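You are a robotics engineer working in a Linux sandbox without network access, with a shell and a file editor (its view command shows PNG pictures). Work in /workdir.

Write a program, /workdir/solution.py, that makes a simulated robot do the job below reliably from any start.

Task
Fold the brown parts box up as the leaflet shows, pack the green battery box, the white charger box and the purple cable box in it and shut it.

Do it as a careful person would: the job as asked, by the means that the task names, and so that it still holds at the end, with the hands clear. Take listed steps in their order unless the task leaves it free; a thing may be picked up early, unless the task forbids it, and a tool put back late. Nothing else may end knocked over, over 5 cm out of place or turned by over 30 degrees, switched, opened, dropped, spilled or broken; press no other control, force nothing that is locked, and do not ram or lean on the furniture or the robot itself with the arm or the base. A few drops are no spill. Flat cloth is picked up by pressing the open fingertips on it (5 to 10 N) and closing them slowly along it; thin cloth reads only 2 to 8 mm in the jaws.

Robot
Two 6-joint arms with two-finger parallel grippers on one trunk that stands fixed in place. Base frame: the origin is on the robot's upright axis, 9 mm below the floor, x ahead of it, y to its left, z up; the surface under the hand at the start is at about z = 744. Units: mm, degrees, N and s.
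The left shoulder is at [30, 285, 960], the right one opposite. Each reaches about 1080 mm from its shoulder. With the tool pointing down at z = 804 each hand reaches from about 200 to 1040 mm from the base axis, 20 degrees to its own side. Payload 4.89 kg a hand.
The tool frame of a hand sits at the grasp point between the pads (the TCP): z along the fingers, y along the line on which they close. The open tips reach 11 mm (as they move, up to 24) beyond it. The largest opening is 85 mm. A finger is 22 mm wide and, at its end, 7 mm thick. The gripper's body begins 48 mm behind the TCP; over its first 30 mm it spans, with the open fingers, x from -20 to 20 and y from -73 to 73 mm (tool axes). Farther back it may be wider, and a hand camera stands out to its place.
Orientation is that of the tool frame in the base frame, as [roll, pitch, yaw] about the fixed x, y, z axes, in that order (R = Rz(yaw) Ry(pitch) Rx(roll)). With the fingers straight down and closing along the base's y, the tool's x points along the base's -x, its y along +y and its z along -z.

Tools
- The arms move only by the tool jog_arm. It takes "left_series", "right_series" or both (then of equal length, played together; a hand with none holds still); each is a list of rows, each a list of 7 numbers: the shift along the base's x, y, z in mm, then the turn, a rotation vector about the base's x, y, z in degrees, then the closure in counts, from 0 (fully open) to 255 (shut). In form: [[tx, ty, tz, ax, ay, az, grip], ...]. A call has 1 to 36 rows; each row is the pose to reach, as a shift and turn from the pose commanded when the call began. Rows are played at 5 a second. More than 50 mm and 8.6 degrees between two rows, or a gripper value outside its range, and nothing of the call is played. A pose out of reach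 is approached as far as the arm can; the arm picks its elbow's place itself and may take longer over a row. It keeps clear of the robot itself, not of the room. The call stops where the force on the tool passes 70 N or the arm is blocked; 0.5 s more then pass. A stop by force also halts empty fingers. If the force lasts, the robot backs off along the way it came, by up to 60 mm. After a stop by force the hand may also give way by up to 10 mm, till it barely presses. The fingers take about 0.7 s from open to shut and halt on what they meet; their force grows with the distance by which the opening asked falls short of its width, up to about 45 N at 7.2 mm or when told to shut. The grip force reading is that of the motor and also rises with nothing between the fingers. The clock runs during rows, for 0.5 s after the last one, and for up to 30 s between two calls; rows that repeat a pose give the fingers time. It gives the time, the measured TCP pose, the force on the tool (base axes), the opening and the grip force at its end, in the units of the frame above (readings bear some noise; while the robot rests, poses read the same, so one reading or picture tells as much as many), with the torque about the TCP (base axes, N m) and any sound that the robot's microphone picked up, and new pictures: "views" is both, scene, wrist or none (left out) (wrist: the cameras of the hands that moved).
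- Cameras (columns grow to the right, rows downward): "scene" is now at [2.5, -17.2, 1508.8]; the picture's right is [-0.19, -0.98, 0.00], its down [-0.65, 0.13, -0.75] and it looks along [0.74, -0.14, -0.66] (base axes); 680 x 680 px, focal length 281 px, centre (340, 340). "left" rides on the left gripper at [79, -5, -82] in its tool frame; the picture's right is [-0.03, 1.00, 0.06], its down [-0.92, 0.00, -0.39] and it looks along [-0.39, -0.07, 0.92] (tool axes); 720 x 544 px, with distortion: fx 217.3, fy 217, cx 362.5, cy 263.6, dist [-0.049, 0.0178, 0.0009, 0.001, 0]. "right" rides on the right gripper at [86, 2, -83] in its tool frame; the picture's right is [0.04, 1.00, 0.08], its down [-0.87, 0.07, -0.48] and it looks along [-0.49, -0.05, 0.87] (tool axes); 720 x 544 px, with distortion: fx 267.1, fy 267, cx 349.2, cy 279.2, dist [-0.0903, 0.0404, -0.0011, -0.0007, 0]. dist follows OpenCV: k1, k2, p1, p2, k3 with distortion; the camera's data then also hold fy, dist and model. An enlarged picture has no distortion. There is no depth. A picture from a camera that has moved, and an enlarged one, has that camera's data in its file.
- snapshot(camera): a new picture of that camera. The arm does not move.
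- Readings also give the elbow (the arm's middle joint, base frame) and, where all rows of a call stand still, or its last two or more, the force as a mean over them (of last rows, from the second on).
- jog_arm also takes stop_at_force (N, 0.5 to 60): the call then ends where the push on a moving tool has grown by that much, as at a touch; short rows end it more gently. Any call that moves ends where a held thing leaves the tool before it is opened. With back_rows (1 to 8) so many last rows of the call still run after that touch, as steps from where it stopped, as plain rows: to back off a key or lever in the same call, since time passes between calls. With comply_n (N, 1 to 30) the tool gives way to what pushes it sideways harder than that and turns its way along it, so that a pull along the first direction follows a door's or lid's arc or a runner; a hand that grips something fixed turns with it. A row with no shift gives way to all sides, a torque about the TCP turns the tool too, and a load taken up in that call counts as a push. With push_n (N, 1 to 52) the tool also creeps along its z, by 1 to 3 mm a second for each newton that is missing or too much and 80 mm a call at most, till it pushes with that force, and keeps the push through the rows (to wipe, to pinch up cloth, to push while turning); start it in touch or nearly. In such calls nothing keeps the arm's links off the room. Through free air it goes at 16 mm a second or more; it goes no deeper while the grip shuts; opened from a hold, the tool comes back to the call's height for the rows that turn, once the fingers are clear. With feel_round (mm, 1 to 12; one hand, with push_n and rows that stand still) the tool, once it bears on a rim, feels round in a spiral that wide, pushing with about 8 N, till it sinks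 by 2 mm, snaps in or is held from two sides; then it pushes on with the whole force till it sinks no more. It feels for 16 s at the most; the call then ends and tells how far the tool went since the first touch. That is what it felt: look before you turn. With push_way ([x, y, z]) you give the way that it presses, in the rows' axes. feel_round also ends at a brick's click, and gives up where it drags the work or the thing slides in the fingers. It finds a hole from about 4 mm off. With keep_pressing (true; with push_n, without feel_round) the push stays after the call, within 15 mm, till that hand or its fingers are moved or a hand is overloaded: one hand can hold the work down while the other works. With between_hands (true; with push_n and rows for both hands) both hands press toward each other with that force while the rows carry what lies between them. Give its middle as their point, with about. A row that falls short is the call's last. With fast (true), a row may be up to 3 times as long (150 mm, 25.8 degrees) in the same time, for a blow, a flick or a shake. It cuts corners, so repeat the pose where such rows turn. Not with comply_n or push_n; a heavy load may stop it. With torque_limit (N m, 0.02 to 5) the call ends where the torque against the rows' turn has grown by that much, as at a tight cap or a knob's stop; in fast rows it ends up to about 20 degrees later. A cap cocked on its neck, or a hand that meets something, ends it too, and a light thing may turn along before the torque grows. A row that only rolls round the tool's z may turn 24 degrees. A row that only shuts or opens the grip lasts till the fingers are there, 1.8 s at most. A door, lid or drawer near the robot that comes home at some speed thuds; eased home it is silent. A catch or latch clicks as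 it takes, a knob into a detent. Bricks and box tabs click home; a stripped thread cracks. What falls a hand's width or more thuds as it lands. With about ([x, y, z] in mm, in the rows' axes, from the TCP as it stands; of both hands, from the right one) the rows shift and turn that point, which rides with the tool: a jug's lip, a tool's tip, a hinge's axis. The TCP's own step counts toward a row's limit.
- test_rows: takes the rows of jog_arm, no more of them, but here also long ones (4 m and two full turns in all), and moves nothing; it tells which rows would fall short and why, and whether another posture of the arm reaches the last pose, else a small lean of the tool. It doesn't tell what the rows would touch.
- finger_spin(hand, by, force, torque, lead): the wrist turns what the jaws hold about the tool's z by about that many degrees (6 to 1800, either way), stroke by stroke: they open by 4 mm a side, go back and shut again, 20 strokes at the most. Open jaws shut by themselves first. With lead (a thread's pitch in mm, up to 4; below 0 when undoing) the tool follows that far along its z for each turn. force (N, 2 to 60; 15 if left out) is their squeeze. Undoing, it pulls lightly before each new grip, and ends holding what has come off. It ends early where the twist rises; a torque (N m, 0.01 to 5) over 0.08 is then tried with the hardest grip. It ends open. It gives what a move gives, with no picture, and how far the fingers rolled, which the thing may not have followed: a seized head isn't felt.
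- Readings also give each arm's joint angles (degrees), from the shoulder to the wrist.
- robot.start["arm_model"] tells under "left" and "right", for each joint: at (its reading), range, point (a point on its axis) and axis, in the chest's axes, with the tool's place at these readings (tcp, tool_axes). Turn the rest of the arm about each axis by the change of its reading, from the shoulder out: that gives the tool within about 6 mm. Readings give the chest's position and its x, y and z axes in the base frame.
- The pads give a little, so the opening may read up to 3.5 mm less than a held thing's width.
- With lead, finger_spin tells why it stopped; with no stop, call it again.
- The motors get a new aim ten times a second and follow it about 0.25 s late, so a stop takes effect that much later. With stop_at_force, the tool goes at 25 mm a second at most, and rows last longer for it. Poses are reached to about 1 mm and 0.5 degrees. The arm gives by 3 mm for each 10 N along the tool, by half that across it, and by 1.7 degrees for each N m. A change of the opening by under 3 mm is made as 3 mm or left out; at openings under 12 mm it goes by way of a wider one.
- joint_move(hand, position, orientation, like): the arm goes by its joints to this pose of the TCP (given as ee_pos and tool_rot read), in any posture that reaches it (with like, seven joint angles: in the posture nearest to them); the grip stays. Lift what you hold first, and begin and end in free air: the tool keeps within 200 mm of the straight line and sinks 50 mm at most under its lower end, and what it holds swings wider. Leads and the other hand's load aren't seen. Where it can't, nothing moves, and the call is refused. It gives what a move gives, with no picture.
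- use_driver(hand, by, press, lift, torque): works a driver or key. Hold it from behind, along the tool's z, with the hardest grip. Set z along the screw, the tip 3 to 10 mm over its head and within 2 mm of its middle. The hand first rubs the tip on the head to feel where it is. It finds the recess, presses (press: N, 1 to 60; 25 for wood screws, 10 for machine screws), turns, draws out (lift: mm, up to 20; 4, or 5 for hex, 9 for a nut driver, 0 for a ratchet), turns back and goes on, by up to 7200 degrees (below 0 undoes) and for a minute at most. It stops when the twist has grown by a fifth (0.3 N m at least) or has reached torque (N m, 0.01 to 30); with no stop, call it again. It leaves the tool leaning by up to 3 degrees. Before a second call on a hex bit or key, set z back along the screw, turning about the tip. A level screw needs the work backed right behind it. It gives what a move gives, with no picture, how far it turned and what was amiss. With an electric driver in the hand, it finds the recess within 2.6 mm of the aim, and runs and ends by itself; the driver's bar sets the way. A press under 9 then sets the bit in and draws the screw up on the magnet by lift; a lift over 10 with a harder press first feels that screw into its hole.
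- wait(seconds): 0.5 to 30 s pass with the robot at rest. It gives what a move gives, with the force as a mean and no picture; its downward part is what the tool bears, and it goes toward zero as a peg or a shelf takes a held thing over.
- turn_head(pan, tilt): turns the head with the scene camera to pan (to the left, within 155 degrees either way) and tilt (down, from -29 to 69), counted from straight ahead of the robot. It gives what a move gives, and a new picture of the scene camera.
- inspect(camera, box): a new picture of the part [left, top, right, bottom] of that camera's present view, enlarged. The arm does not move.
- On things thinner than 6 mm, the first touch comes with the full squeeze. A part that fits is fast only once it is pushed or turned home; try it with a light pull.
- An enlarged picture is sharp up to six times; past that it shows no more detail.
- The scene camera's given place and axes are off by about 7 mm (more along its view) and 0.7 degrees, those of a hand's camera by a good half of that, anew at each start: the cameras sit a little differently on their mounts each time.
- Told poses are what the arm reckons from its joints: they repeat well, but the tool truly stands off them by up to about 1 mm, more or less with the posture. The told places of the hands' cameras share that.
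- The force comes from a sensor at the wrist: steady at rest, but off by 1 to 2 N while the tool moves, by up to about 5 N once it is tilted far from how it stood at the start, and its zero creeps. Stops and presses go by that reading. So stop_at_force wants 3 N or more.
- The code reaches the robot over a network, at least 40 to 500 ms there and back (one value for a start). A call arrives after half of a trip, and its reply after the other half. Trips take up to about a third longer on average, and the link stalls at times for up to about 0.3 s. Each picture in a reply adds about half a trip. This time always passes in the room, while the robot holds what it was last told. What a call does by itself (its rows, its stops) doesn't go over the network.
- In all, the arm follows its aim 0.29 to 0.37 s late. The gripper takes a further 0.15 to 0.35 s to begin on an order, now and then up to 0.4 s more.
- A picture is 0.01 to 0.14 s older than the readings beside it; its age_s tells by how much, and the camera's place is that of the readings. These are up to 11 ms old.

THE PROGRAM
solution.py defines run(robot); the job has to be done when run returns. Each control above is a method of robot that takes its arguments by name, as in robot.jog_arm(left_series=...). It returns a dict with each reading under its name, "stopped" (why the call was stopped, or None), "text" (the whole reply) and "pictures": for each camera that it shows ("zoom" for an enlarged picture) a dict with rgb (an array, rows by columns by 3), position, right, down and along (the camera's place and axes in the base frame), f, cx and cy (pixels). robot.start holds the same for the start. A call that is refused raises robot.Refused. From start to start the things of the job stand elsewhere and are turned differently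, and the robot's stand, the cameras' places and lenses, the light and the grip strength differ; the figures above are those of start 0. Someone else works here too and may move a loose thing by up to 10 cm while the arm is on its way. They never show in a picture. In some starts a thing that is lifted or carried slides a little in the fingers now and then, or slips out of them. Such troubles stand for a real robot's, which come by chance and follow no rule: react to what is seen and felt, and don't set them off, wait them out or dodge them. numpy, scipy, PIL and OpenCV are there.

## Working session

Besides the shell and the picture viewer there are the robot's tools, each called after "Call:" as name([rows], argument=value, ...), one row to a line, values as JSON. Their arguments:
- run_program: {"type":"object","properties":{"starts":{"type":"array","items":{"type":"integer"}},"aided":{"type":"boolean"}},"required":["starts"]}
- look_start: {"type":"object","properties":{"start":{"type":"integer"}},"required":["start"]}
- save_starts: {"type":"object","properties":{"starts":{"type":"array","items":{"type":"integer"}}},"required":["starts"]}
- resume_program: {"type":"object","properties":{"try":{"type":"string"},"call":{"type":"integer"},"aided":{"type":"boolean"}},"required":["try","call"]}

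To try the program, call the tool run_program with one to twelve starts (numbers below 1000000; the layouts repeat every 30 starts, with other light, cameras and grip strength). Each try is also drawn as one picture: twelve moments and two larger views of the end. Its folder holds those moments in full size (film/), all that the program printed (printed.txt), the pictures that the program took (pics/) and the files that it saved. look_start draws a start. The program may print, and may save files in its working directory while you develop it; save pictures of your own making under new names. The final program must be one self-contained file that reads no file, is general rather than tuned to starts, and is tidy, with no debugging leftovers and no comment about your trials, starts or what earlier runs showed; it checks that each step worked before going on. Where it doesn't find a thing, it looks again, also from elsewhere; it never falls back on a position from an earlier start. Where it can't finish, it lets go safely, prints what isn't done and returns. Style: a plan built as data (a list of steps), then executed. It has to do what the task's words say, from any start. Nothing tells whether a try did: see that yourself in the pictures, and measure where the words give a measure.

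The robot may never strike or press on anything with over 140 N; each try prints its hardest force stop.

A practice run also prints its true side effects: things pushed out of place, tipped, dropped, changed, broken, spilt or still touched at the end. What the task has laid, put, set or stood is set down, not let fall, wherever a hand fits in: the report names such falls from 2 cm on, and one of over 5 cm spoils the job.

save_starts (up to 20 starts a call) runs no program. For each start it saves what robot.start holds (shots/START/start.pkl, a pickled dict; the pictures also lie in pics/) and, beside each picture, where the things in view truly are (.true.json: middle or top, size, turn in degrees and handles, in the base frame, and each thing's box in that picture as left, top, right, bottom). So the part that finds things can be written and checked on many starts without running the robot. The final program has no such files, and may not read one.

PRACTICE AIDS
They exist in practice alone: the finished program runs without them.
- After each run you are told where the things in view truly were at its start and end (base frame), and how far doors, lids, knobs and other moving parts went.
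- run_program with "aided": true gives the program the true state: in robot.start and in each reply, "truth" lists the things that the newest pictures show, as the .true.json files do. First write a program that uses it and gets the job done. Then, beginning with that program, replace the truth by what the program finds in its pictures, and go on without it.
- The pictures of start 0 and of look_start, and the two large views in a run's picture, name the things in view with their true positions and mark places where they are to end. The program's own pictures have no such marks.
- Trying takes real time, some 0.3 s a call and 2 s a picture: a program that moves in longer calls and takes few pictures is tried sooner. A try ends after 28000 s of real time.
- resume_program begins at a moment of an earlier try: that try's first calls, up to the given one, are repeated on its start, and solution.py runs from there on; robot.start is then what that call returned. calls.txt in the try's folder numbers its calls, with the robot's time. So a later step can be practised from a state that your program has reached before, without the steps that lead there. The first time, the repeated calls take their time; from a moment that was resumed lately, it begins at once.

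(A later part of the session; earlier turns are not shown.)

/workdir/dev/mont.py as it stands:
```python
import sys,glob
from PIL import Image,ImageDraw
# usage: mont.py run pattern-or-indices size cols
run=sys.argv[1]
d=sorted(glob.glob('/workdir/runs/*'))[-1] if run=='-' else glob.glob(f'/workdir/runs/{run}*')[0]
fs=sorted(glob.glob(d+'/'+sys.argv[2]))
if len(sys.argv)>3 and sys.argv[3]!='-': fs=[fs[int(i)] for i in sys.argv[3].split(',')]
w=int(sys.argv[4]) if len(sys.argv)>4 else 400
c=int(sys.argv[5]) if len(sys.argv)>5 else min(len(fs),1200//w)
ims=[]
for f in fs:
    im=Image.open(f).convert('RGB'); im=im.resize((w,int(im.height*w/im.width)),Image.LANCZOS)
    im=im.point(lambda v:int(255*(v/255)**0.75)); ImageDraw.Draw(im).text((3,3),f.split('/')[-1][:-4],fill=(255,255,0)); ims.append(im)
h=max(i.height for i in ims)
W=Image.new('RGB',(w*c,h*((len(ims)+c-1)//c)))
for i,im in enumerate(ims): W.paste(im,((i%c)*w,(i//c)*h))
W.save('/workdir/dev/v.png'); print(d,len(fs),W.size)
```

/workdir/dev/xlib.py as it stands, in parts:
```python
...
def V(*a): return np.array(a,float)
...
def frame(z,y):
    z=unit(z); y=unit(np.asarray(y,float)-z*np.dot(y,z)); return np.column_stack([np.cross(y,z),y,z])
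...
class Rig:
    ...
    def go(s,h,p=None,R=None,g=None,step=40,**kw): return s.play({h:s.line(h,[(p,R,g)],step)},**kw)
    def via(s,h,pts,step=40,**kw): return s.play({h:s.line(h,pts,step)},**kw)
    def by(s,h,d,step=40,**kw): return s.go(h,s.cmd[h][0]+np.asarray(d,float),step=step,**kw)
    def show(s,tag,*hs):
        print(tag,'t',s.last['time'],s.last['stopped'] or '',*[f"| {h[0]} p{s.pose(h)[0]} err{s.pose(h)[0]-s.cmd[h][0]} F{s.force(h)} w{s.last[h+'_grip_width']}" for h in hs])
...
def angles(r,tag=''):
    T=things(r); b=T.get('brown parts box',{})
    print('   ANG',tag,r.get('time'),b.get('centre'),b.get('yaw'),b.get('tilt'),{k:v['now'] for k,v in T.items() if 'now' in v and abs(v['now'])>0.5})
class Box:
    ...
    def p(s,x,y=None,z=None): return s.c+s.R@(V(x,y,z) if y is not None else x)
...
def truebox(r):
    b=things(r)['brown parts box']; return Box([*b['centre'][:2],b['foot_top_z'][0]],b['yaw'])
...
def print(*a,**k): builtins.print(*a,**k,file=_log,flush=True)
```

```bash
/workdir/dev/log; cd /workdir; python3 dev/mont.py - 'pics/*zoom.png' -3,-2,-1 600 3
```

```text
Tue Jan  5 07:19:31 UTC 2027
runs/009_start0
press t 15.7  | l p[747.3 -19.2 759.7] err[ 2.  -0.3 16.8] F[-2.1  0.2 32.2] w86.4
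[[ 0.6  0.1  0.8]
 [ 0.1 -1.   0.1]
 [ 0.8  0.  -0.6]]
   NOTE right hand out of reach, approached as far as the arm can row 20 (row 20: joint 6 at its end (1 is at the shoulder); short by 3.0 mm and 1.0 degrees)
r t 20.8  | r p[543.  -83.9 873.3] err[  9.5 -36.6  22.7] F[ 0.6 -0.2  0.3] w0.0
under t 25.7  | r p[580.8 -79.4 769.7] err[  9.4 -36.7  22.8] F[-1.5 -2.5  3.6] w0.0
zero 27.2 Fr [1.9 2.2 3.7] Fl [ 1.1 -0.1 32. ]
('push', 10) 31.2 Fr [-0.7  0.4 -0.1] Fl [ 1.3 -0.1 32.1]
   ANG ('push', 10) None [741.0, -42.0, 745.0] -173.0 0 {}
('rel', 10) 36.1 Fr [-1.8  0.7  4.8] Fl [ 1.1  0.  32. ]
   ANG ('rel', 10) None [741.0, -42.0, 745.0] -173.0 0 {}
('push', 20) 40.8 Fr [-0.2  0.2  0.3] Fl [ 1.2 -0.  32.1]
   ANG ('push', 20) None [741.0, -42.0, 745.0] -173.0 0 {}
('rel', 20) 45.6 Fr [-0.1  0.4  4.1] Fl [ 1.1  0.1 32. ]
   ANG ('rel', 20) None [741.0, -42.0, 745.0] -173.0 0 {}
('push', 30) 50.5 Fr [-0.6  0.6  0.7] Fl [ 1.2  0.1 32.1]
   ANG ('push', 30) None [741.0, -42.0, 745.0] -173.0 0 {}
('rel', 30) 55.3 Fr [-0.3  0.   4.1] Fl [ 1.1  0.2 32. ]
   ANG ('rel', 30) None [741.0, -42.0, 745.0] -173.0 0 {}
('push', 45) 60.3 Fr [-0.3  0.8  0. ] Fl [ 1.1  0.2 32. ]
   ANG ('push', 45) None [741.0, -42.0, 745.0] -173.0 0 {}
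('rel', 45) 65.0 Fr [-1.2  0.6  3.9] Fl [ 1.   0.3 31.9]
   ANG ('rel', 45) None [741.0, -42.0, 745.0] -173.0 0 {}
('push', 60) 69.7 Fr [-0.5  0.8  0.7] Fl [ 1.1  0.2 32. ]
   ANG ('push', 60) None [741.0, -42.0, 745.0] -173.0 0 {}
('rel', 60) 74.4 Fr [-0.5  0.3  0.8] Fl [ 1.   0.2 32. ]
   ANG ('rel', 60) None [741.0, -42.0, 745.0] -173.0 0 {}
('push', 90) 79.2 Fr [-0.6  0.7  0.6] Fl [ 1.   0.2 31.9]
   ANG ('push', 90) None [741.0, -42.0, 745.0] -173.0 0 {}
('rel', 90) 84.0 Fr [-0.3  0.7  0.5] Fl [ 1.   0.2 31.8]
   ANG ('rel', 90) None [741.0, -42.0, 745.0] -173.0 0 {}
('push', 110) 88.8 Fr [-0.5  0.5  1.3] Fl [ 0.9  0.2 31.9]
   ANG ('push', 110) None [741.0, -42.0, 745.0] -173.0 0 {}
('rel', 110) 93.7 Fr [-0.9  1.4  0.6] Fl [ 0.9  0.3 31.8]
   ANG ('rel', 110) None [742.0, -42.0, 745.0] -173.0 0 {}
('push', 125) 98.4 Fr [0.6 0.6 1.4] Fl [ 0.9  0.4 31.8]
   ANG ('push', 125) None [742.0, -42.0, 745.0] -173.0 0 {}
('rel', 125) 103.2 Fr [-0.8  0.4  1.1] Fl [ 0.8  0.4 31.8]
   ANG ('rel', 125) None [742.0, -42.0, 745.0] -173.0 0 {}
   ANG 10s None [742.0, -42.0, 745.0] -173.0 0 {}
STOP stopped in row 3 (left hand): the held thing left the tool; the commanded pose is now the measured one
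   NOTE left_mean force [1.21, -0.8, 0.08]
   NOTE right_mean force [-0.92, -0.73, 2.47]
   NOTE left_mean force [1.23, -0.82, 0.06]
   NOTE right_mean force [-0.9, -0.74, 2.49]
0 [532.4, -38.4, 1045.3] [-89.6, 41.5, -10.8]
   NOTE left_mean force [1.22, -0.77, 0.06]
   NOTE right_mean force [-0.13, -1.32, 1.98]
   NOTE left_mean force [1.21, -0.78, 0.08]
   NOTE right_mean force [-0.1, -1.34, 1.98]
1 [532.9, -38.8, 1045.4] [89.8, 48.6, 168.8]
   NOTE left_mean force [1.18, -0.8, 0.09]
   NOTE right_mean force [-0.22, -0.73, 1.59]
   NOTE left_mean force [1.21, -0.79, 0.09]
   NOTE right_mean force [-0.22, -0.74, 1.58]
2 [533.0, -38.9, 1045.7] [90.3, -41.5, 168.8]
/workdir/runs/009_start0 3 (1800, 600)
```

View /workdir/dev/v.png

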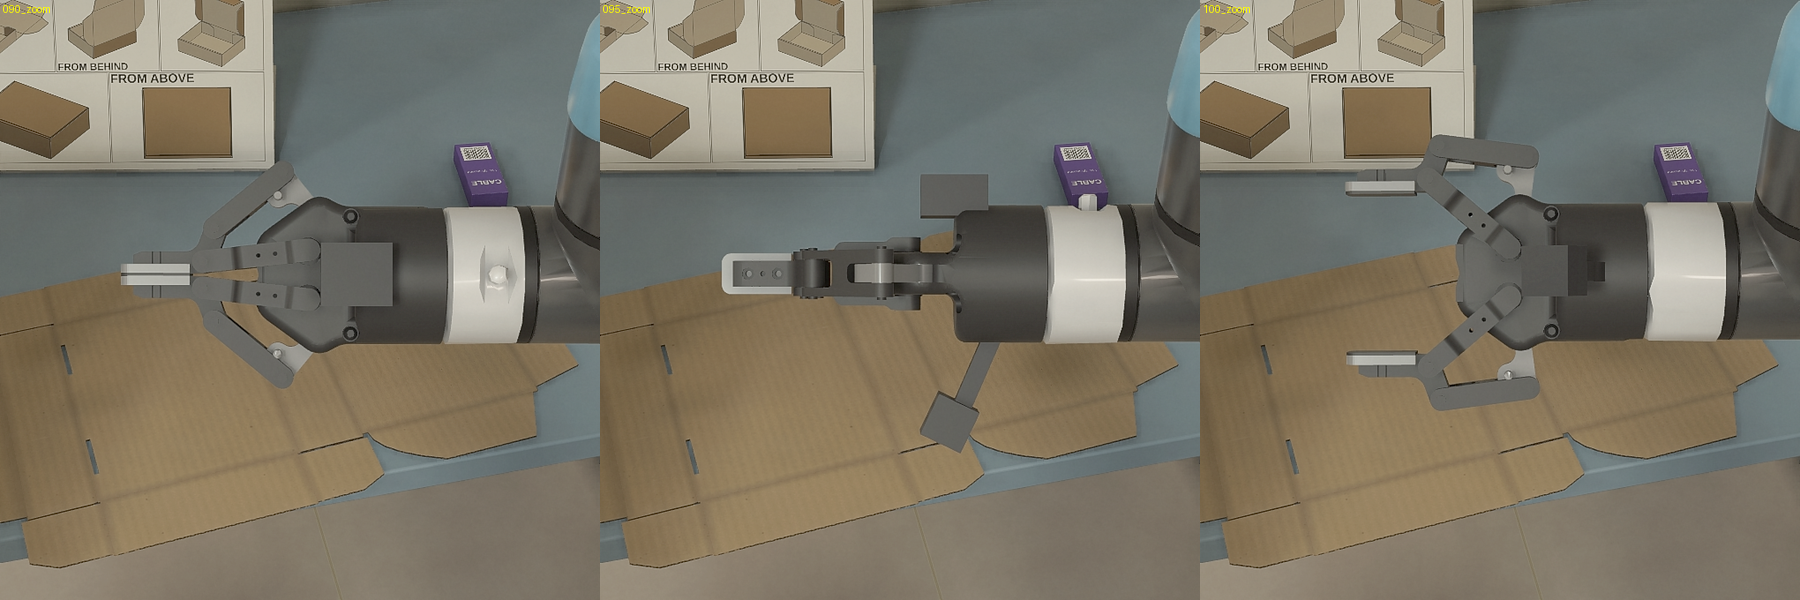

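```bash
cd /workdir
cat > dev/e7.py <<'E'
def run(robot):
    g=Rig(robot); B=Box([741,-42,744.2],-173)
    def look(tag):
        r=robot.inspect(camera='scene',box=[250,290,390,430]); angles(r,tag); return r
    def F(tag):
        g.last=robot.wait(seconds=0.5); print(tag,g.last['time'],'Fr',B.R.T@np.array(g.last['right_mean force']).round(2),'Fl',B.R.T@np.array(g.last['left_mean force']).round(2),end='')
    g.cmd['left']=(g.cmd['left'][0]-V(1.9,-.3,9.1),g.cmd['left'][1]); g.grip['left']=0
    g.by('left',[0,0,-8],step=4); g.show('press','left')
    RT=frame(B.d(-1,0,-0.6),B.d(1,0,0))
    def Q(a,r=38): a=np.radians(a); return B.p(101+r*np.cos(a),0,r*np.sin(a))-RT[:,2]*24+RT[:,1]*6.5
    g.go('right',Q(0,80)+V(0,0,100),RT,255); g.show('r','right'); g.go('right',Q(-5,65)); g.go('right',Q(-4,44),step=4); g.show('under','right'); F('zero'); print()
    a0=-4
    for a in (20,30,45,60,90,110,125,140):
        rr=lambda x: 44 if x<10 else 36
        g.via('right',[(Q(x,rr(x)),) for x in np.linspace(a0,a,8)]); F(('push',a)); look('')
        a0=max(0,a-60)
        g.via('right',[(Q(x,rr(x)),) for x in np.linspace(a,a0,8)]); F(('rel',a)); look('')
    robot.wait(seconds=10); look('10s')
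    robot.wait(seconds=30); look('40s')
E
cat dev/xlib.py dev/e7.py > solution.py
```

```text
(no output)
```

Call:
resume_program(try="008_start0", call=7, aided=true)

```text
start 0: the program ran to its end; ended at 146 s after 57 calls; force stops 0; side effects: order is still touched; picture: runs/010_start0/film.png
truly, at the start (base frame, mm): brown parts box middle [780.0, -43.0, 745.0], turned -168.0 degrees; green battery box middle [773.0, -473.0, 753.0], turned 139.0 degrees; brown parts box inside top [780.0, -44.0, 746.0], turned -168.0 degrees; white charger box middle [879.0, 243.0, 756.0], turned -28.0 degrees; purple cable box middle [957.0, -370.0, 754.0], turned 86.0 degrees; brown parts box right front ear middle [634.0, 35.0, 745.0], turned to -0.0 degrees (shut 90.0, open 0.0); brown parts box inner wall middle [746.0, 116.0, 745.0], turned to -0.0 degrees (shut 90.0, open 0.0); brown parts box wall top middle [752.0, 89.0, 745.0], turned to -0.0 degrees (shut 90.0, open 0.0); brown parts box right lid wing middle [708.0, -274.0, 745.0], turned to 0.0 degrees (shut 90.0, open 0.0); brown parts box front wall middle [758.0, 61.0, 745.0], turned to -0.0 degrees (shut 90.0, open 0.0); brown parts box right side middle [655.0, -69.0, 745.0], turned to 0.0 degrees (shut 90.0, open 0.0); brown parts box lid flap middle [843.0, -342.0, 745.0], turned to 0.0 degrees (shut 90.0, open 0.0); brown parts box right back ear middle [677.0, -172.0, 745.0], turned to 0.0 degrees (shut 90.0, open 0.0); brown parts box lid middle [823.0, -246.0, 745.0], turned to 0.0 degrees (shut 90.0, open 0.0)
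truly, at the end (base frame, mm): brown parts box middle [745.0, -41.0, 745.0], turned -173.0 degrees; green battery box middle [773.0, -473.0, 753.0], turned 139.0 degrees; brown parts box inside top [745.0, -43.0, 746.0], turned -173.0 degrees; purple cable box middle [957.0, -370.0, 754.0], turned 86.0 degrees; brown parts box right side middle [640.0, -54.0, 771.0], turned to 79.0 degrees (shut 90.0, open 0.0); brown parts box front wall middle [733.0, 64.0, 745.0], turned to 0.0 degrees (shut 90.0, open 0.0); brown parts box right back ear middle [652.0, -158.0, 770.0], turned to -0.8 degrees (shut 90.0, open 0.0); brown parts box right front ear middle [627.0, 52.0, 770.0], turned to -0.8 degrees (shut 90.0, open 0.0); brown parts box wall top middle [729.0, 92.0, 745.0], turned to -0.0 degrees (shut 90.0, open 0.0); brown parts box left side middle [871.0, -26.0, 745.0], turned to 0.0 degrees (shut 90.0, open 0.0); brown parts box back wall middle [758.0, -146.0, 745.0], turned to 0.0 degrees (shut 90.0, open 0.0); brown parts box inner wall middle [726.0, 119.0, 745.0], turned to 0.0 degrees (shut 90.0, open 0.0); brown parts box left front ear middle [858.0, 79.0, 745.0], turned to 0.0 degrees (shut 90.0, open 0.0); brown parts box left back ear middle [884.0, -130.0, 745.0], turned to 0.0 degrees (shut 90.0, open 0.0); brown parts box right lid wing middle [654.0, -265.0, 745.0], turned to 0.0 degrees (shut 90.0, open 0.0); brown parts box lid middle [770.0, -248.0, 745.0], turned to -0.0 degrees (shut 90.0, open 0.0)
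truly, parts that move: brown parts box right front ear turns from 90 (shut) to 0 (open) degrees: -0 at the start, -5.2 to -0 on the way, -0.8 at the end; brown parts box inner wall turns from 90 (shut) to 0 (open) degrees: -0 at the start, -0 to -0 on the way, 0 at the end; brown parts box wall top turns from 90 (shut) to 0 (open) degrees: -0 at the start, -0 to -0 on the way, -0 at the end; brown parts box right lid wing turns from 90 (shut) to 0 (open) degrees: 0 at the start, 0 to 0 on the way, 0 at the end; brown parts box front wall turns from 90 (shut) to 0 (open) degrees: -0 at the start, -0 to -0 on the way, 0 at the end; brown parts box right side turns from 90 (shut) to 0 (open) degrees: 0 at the start, 0 to 140.3 on the way, 79 at the end; brown parts box lid flap turns from 90 (shut) to 0 (open) degrees: 0 at the start, 0 to 0 on the way, 0 at the end; brown parts box right back ear turns from 90 (shut) to 0 (open) degrees: 0 at the start, -5.2 to 0 on the way, -0.8 at the end
```

```bash
/workdir/dev/log
```

```text
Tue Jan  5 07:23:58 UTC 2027
runs/010_start0
press t 15.7  | l p[747.3 -19.2 759.7] err[ 2.  -0.3 16.8] F[-2.1  0.2 32.2] w86.4
r t 20.5  | r p[538.1 -67.2 851. ] err[ 0.5 -0.2  0. ] F[ 0.5 -0.5  0.2] w0.0
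under t 24.4  | r p[569.8 -63.7 748.2] err[-3.6 -1.1  0.3] F[-13.6  -5.    1.1] w0.0
zero 25.8 Fr [13.9  3.2  1.1] Fl [-0.  -0.1 31.5]
('push', 20) 29.9 Fr [20.3  1.9  4.8] Fl [-7.  -0.1 29.1]   ANG  None [746.0, -41.0, 745.0] -173.0 0 {'right side': 17.1}
('rel', 20) 34.8 Fr [-0.8  0.8  1. ] Fl [-6.2 -0.5 30. ]   ANG  None [746.0, -41.0, 745.0] -173.0 0 {'right side': 4.5}
('push', 30) 39.4 Fr [17.3  2.5  6.8] Fl [-7.6  0.  29. ]   ANG  None [746.0, -41.0, 745.0] -173.0 0 {'right side': 26.3}
('rel', 30) 44.1 Fr [-0.5  0.3  0.9] Fl [-6.5 -0.5 30. ]   ANG  None [746.0, -41.0, 745.0] -173.0 0 {'right side': 9.8}
('push', 45) 49.0 Fr [13.1  2.6 10.2] Fl [-7.8  0.  29. ]   ANG  None [746.0, -41.0, 745.0] -173.0 0 {'right side': 43.2}
('rel', 45) 53.9 Fr [-0.8  0.6  1.1] Fl [-6.6 -0.4 29.9]   ANG  None [746.0, -41.0, 745.0] -173.0 0 {'right side': 15.8}
('push', 60) 58.7 Fr [ 0.9  0.3 -1.3] Fl [-6.1 -0.3 30. ]   ANG  None [746.0, -41.0, 745.0] -173.0 0 {'right side': 55.8}
('rel', 60) 63.6 Fr [-0.4  1.1  0.8] Fl [-5.9 -0.5 30. ]   ANG  None [746.0, -41.0, 745.0] -173.0 0 {'right side': 28.3}
('push', 90) 68.3 Fr [1.6 0.  0.9] Fl [-5.7 -0.4 30. ]   ANG  None [746.0, -41.0, 745.0] -173.0 0 {'right side': 80.8}
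('rel', 90) 73.1 Fr [-0.6  0.9  0.8] Fl [-5.3 -0.4 30.1]   ANG  None [746.0, -41.0, 745.0] -173.0 0 {'right side': 43.0}
('push', 110) 77.9 Fr [1.2 0.7 2.4] Fl [-5.2 -0.4 30. ]   ANG  None [746.0, -41.0, 745.0] -173.0 0 {'right side': 101.9}
('rel', 110) 82.6 Fr [-0.1  1.1  1.4] Fl [-4.9 -0.5 30.2]   ANG  None [746.0, -41.0, 745.0] -173.0 0 {'right side': 55.3}
('push', 125) 87.3 Fr [1.1 1.7 3.8] Fl [-4.9 -0.4 30.1]   ANG  None [746.0, -41.0, 745.0] -173.0 0 {'right side': 121.9}
('rel', 125) 92.1 Fr [-1.   0.9  0.8] Fl [-4.6 -0.5 30.2]   ANG  None [746.0, -41.0, 745.0] -173.0 0 {'right side': 67.2}
('push', 140) 97.0 Fr [4.2 1.6 5.7] Fl [-4.8 -0.3 29.9]   ANG  None [746.0, -41.0, 745.0] -173.0 0 {'right side': 140.3, 'right back ear': -5.2, 'right front ear': -5.2}
('rel', 140) 101.6 Fr [-0.7  0.8  0.9] Fl [-4.5 -0.4 30.3]   ANG  None [746.0, -41.0, 745.0] -173.0 0 {'right side': 79.0, 'right back ear': -0.8, 'right front ear': -0.8}
   ANG 10s None [746.0, -41.0, 745.0] -173.0 0 {'right side': 79.0, 'right back ear': -0.8, 'right front ear': -0.8}
   ANG 40s None [745.0, -41.0, 745.0] -173.0 0 {'right side': 79.0, 'right back ear': -0.8, 'right front ear': -0.8}
```

```bash
cd /workdir
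cat > dev/top.py <<'E'
import pickle,json,numpy as np,cv2
tiles=[]
for s in range(30):
    st=pickle.load(open(f'shots/{s}/start.pkl','rb')); c=st['pictures']['scene']
    b=json.load(open(f'shots/{s}/pics/000_scene.true.json'))['things'][0]; z=b['foot_top_z'][0]
    k=6.0
    xs=np.arange(1400,200,-k); ys=np.arange(950,-950,-k)
    P=np.stack([*np.meshgrid(xs,ys,indexing='ij'),np.full((len(xs),len(ys)),z)],-1)-c['position']
    d=P@c['along']; u=P@c['right']/d*c['f']+c['cx']; v=P@c['down']/d*c['f']+c['cy']
    im=cv2.remap(c['rgb'],u.astype('f4'),v.astype('f4'),cv2.INTER_LINEAR); im=(255*(im/255)**0.7).astype('u1')
    for sy in (420,-420): cv2.circle(im,(int((950-sy)/k),int((1400-60)/k)),int(921/k),(255,255,0),1)
    cv2.putText(im,str(s),(3,15),0,0.5,(255,0,0),2); tiles.append(im)
W=np.vstack([np.hstack(tiles[i:i+5]) for i in range(0,30,5)])
cv2.imwrite('dev/v.png',W[...,::-1])
E
python3 dev/top.py
```

```text
(no output)
```

View /workdir/dev/v.png

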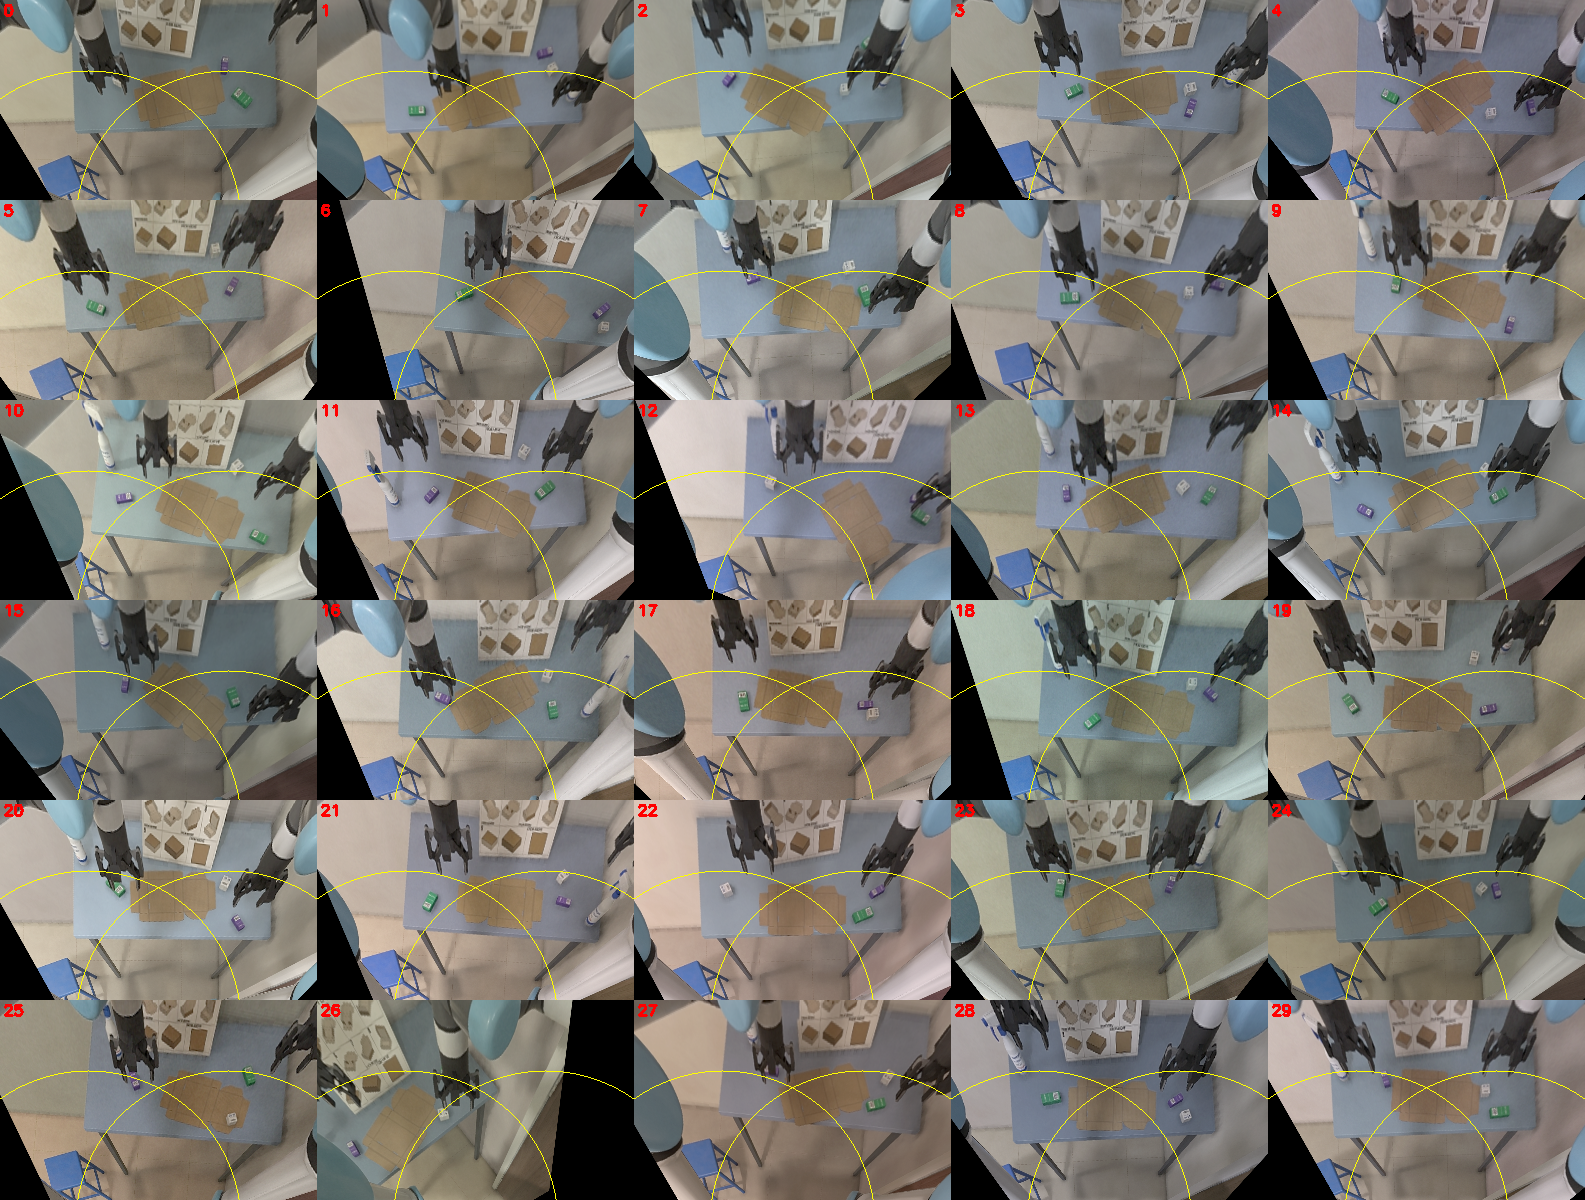

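```bash
cd /workdir
cat > dev/e8.py <<'E'
def run(robot):
    g=Rig(robot); B=truebox(robot.start)
    g.go('left',V(520,420,1080))
    for b in ([250,315,330,395],[318,297,398,377],[245,270,405,430]): robot.inspect(camera='scene',box=b)
E
cat dev/xlib.py dev/e8.py > solution.py; MUJOCO_GL=osmesa python3 -c "
import mujoco
m=mujoco.MjModel.from_xml_string('<mujoco><worldbody><geom size=\"1\"/></worldbody></mujoco>'); r=mujoco.Renderer(m); print('ok')" 2>&1 | tail -1;  MUJOCO_GL=egl python3 -c "
import mujoco
m=mujoco.MjModel.from_xml_string('<mujoco><worldbody><geom size=\"1\"/></worldbody></mujoco>'); r=mujoco.Renderer(m); print('ok')" 2>&1 | tail -1
```

```text
AttributeError: 'NoneType' object has no attribute 'glGetError'
AttributeError: 'NoneType' object has no attribute 'eglQueryString'
```

Call:
run_program(starts=[0], aided=true)

```text
start 0: the program ran to its end; ended at 5 s after 4 calls; force stops 0; side effects: none; picture: runs/011_start0/film.png
truly, at the start (base frame, mm): brown parts box middle [780.0, -43.0, 745.0], turned -168.0 degrees; green battery box middle [773.0, -473.0, 753.0], turned 139.0 degrees; brown parts box inside top [780.0, -44.0, 746.0], turned -168.0 degrees; white charger box middle [879.0, 243.0, 756.0], turned -28.0 degrees; purple cable box middle [957.0, -370.0, 754.0], turned 86.0 degrees; brown parts box right front ear middle [634.0, 35.0, 745.0], turned to -0.0 degrees (shut 90.0, open 0.0); brown parts box inner wall middle [746.0, 116.0, 745.0], turned to -0.0 degrees (shut 90.0, open 0.0); brown parts box wall top middle [752.0, 89.0, 745.0], turned to -0.0 degrees (shut 90.0, open 0.0); brown parts box right lid wing middle [708.0, -274.0, 745.0], turned to 0.0 degrees (shut 90.0, open 0.0);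 brown parts box front wall middle [758.0, 61.0, 745.0], turned to -0.0 degrees (shut 90.0, open 0.0); brown parts box right side middle [655.0, -69.0, 745.0], turned to 0.0 degrees (shut 90.0, open 0.0); brown parts box lid flap middle [843.0, -342.0, 745.0], turned to 0.0 degrees (shut 90.0, open 0.0); brown parts box right back ear middle [677.0, -172.0, 745.0], turned to 0.0 degrees (shut 90.0, open 0.0); brown parts box lid middle [823.0, -246.0, 745.0], turned to 0.0 degrees (shut 90.0, open 0.0)
truly, at the end (base frame, mm): brown parts box middle [780.0, -43.0, 745.0], turned -168.0 degrees; green battery box middle [773.0, -473.0, 753.0], turned 139.0 degrees; brown parts box inside top [780.0, -44.0, 746.0], turned -168.0 degrees; white charger box middle [879.0, 243.0, 756.0], turned -28.0 degrees; purple cable box middle [957.0, -370.0, 754.0], turned 86.0 degrees; brown parts box right lid wing middle [708.0, -274.0, 745.0], turned to 0.0 degrees (shut 90.0, open 0.0); brown parts box lid flap middle [843.0, -342.0, 745.0], turned to 0.0 degrees (shut 90.0, open 0.0); brown parts box right back ear middle [677.0, -172.0, 745.0], turned to 0.0 degrees (shut 90.0, open 0.0); brown parts box lid middle [823.0, -246.0, 745.0], turned to 0.0 degrees (shut 90.0, open 0.0)
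truly, parts that move: brown parts box right front ear turns from 90 (shut) to 0 (open) degrees: -0 at the start, -0 to -0 on the way, -0 at the end; brown parts box inner wall turns from 90 (shut) to 0 (open) degrees: -0 at the start, -0 to -0 on the way, -0 at the end; brown parts box wall top turns from 90 (shut) to 0 (open) degrees: -0 at the start, -0 to -0 on the way, -0 at the end; brown parts box right lid wing turns from 90 (shut) to 0 (open) degrees: 0 at the start, 0 to 0 on the way, 0 at the end; brown parts box front wall turns from 90 (shut) to 0 (open) degrees: -0 at the start, -0 to -0 on the way, -0 at the end; brown parts box right side turns from 90 (shut) to 0 (open) degrees: 0 at the start, 0 to 0 on the way, 0 at the end; brown parts box lid flap turns from 90 (shut) to 0 (open) degrees: 0 at the start, 0 to 0 on the way, 0 at the end; brown parts box right back ear turns from 90 (shut) to 0 (open) degrees: 0 at the start, 0 to 0 on the way, 0 at the end
```

```bash
cd /workdir; cat > dev/outl.py <<'E'
import json,glob,numpy as np,cv2
d=sorted(glob.glob('runs/*'))[-1]
fs=sorted(glob.glob(d+'/pics/*zoom.png'))
a=np.radians(-168); R=np.array([[np.cos(a),-np.sin(a),0],[np.sin(a),np.cos(a),0],[0,0,1]])
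k=0.4
xs=np.arange(-180,180,k); ys=np.arange(-215,355,k)
out=np.zeros((len(xs),len(ys),3),'u1')
for f in fs[::-1]:
    c=json.load(open(f[:-3]+'json')); im=cv2.imread(f)
    P=np.stack([*np.meshgrid(xs,ys,indexing='ij'),np.zeros((len(xs),len(ys)))],-1)@R.T+[780,-43,745.7]-np.array(c['position'])
    dd=P@c['along']; u=P@c['right']/dd*c['f']+c['cx']; v=P@c['down']/dd*c['f']+c['cy']
    o=cv2.remap(im,u.astype('f4'),v.astype('f4'),cv2.INTER_CUBIC); ok=(u>2)&(v>2)&(u<677)&(v<677); out[ok]=o[ok]
np.save('dev/rect.npy',out)
cv2.imwrite('dev/v.png',(255*(out/255)**0.7).astype('u1'))
m=(out[...,2].astype(int)-out[...,0]>18).astype('u1'); m=cv2.morphologyEx(m,cv2.MORPH_OPEN,np.ones((3,3)))
m[:40]=0
cs,_=cv2.findContours(m,cv2.RETR_LIST,cv2.CHAIN_APPROX_NONE)
for c in sorted(cs,key=cv2.contourArea)[::-1][:4]:
    p=cv2.approxPolyDP(c,1.6,True)[:,0]; print([(round(float(xs[v]),1),round(float(ys[u]),1)) for u,v in p])
E
python3 dev/outl.py
```

```text
[(-118.4, -171.0), (-97.2, -171.0), (-94.4, -173.0), (-63.6, -173.4), (-59.6, -171.4), (17.2, -171.4), (20.0, -173.4), (52.0, -173.4), (55.2, -171.4), (76.0, -171.4), (78.8, -137.4), (79.2, -117.0), (82.8, -116.2), (84.0, -121.4), (123.2, -121.4), (125.2, -116.6), (126.8, -115.4), (128.4, -110.2), (131.6, -105.8), (132.0, -103.0), (133.2, -102.2), (133.6, -68.2), (132.8, -65.8), (133.2, -62.6), (134.8, -60.6), (133.2, 36.6), (134.0, 80.2), (133.6, 95.0), (132.0, 96.6), (131.6, 132.6), (121.2, 153.0), (82.0, 153.4), (81.6, 111.8), (82.4, 97.8), (81.6, 97.4), (80.4, 99.4), (80.0, 151.0), (77.6, 152.2), (77.2, 154.2), (78.4, 156.2), (86.0, 157.8), (98.8, 167.4), (99.2, 169.0), (103.6, 173.0), (112.8, 187.0), (113.2, 189.4), (116.4, 193.8), (121.6, 204.6), (121.6, 281.4), (120.8, 283.0), (77.6, 300.6), (76.4, 301.8), (76.0, 305.4), (71.2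, 307.0), (59.6, 349.0), (57.2, 352.2), (-108.4, 353.4), (-112.4, 341.4), (-120.0, 309.0), (-121.2, 307.8), (-124.4, 307.8), (-125.2, 303.8), (-126.4, 302.6), (-164.0, 288.2), (-164.0, 195.4), (-153.2, 177.8), (-142.0, 165.4), (-132.4, 159.4), (-126.4, 158.2), (-123.6, 156.6), (-123.6, 153.8), (-128.0, 152.2), (-128.4, 140.6), (-129.6, 143.4), (-128.8, 147.0), (-129.6, 149.4), (-129.2, 153.4), (-130.4, 155.0), (-164.0, 155.4), (-164.0, -120.6), (-127.6, -120.6), (-126.4, -115.4), (-122.4, -116.6), (-119.6, -169.8)]
[(130.4, -215.0), (179.6, -215.0), (179.6, 57.8), (146.0, -124.6)]
[(16.4, -58.6), (17.2, -56.6), (52.4, -56.6), (53.6, -57.4), (52.8, -60.6), (17.6, -60.2)]
[(-98.0, -58.2), (-97.6, -56.2), (-62.0, -56.2), (-60.8, -57.0), (-60.8, -59.4), (-62.0, -60.2), (-96.4, -59.8)]
```

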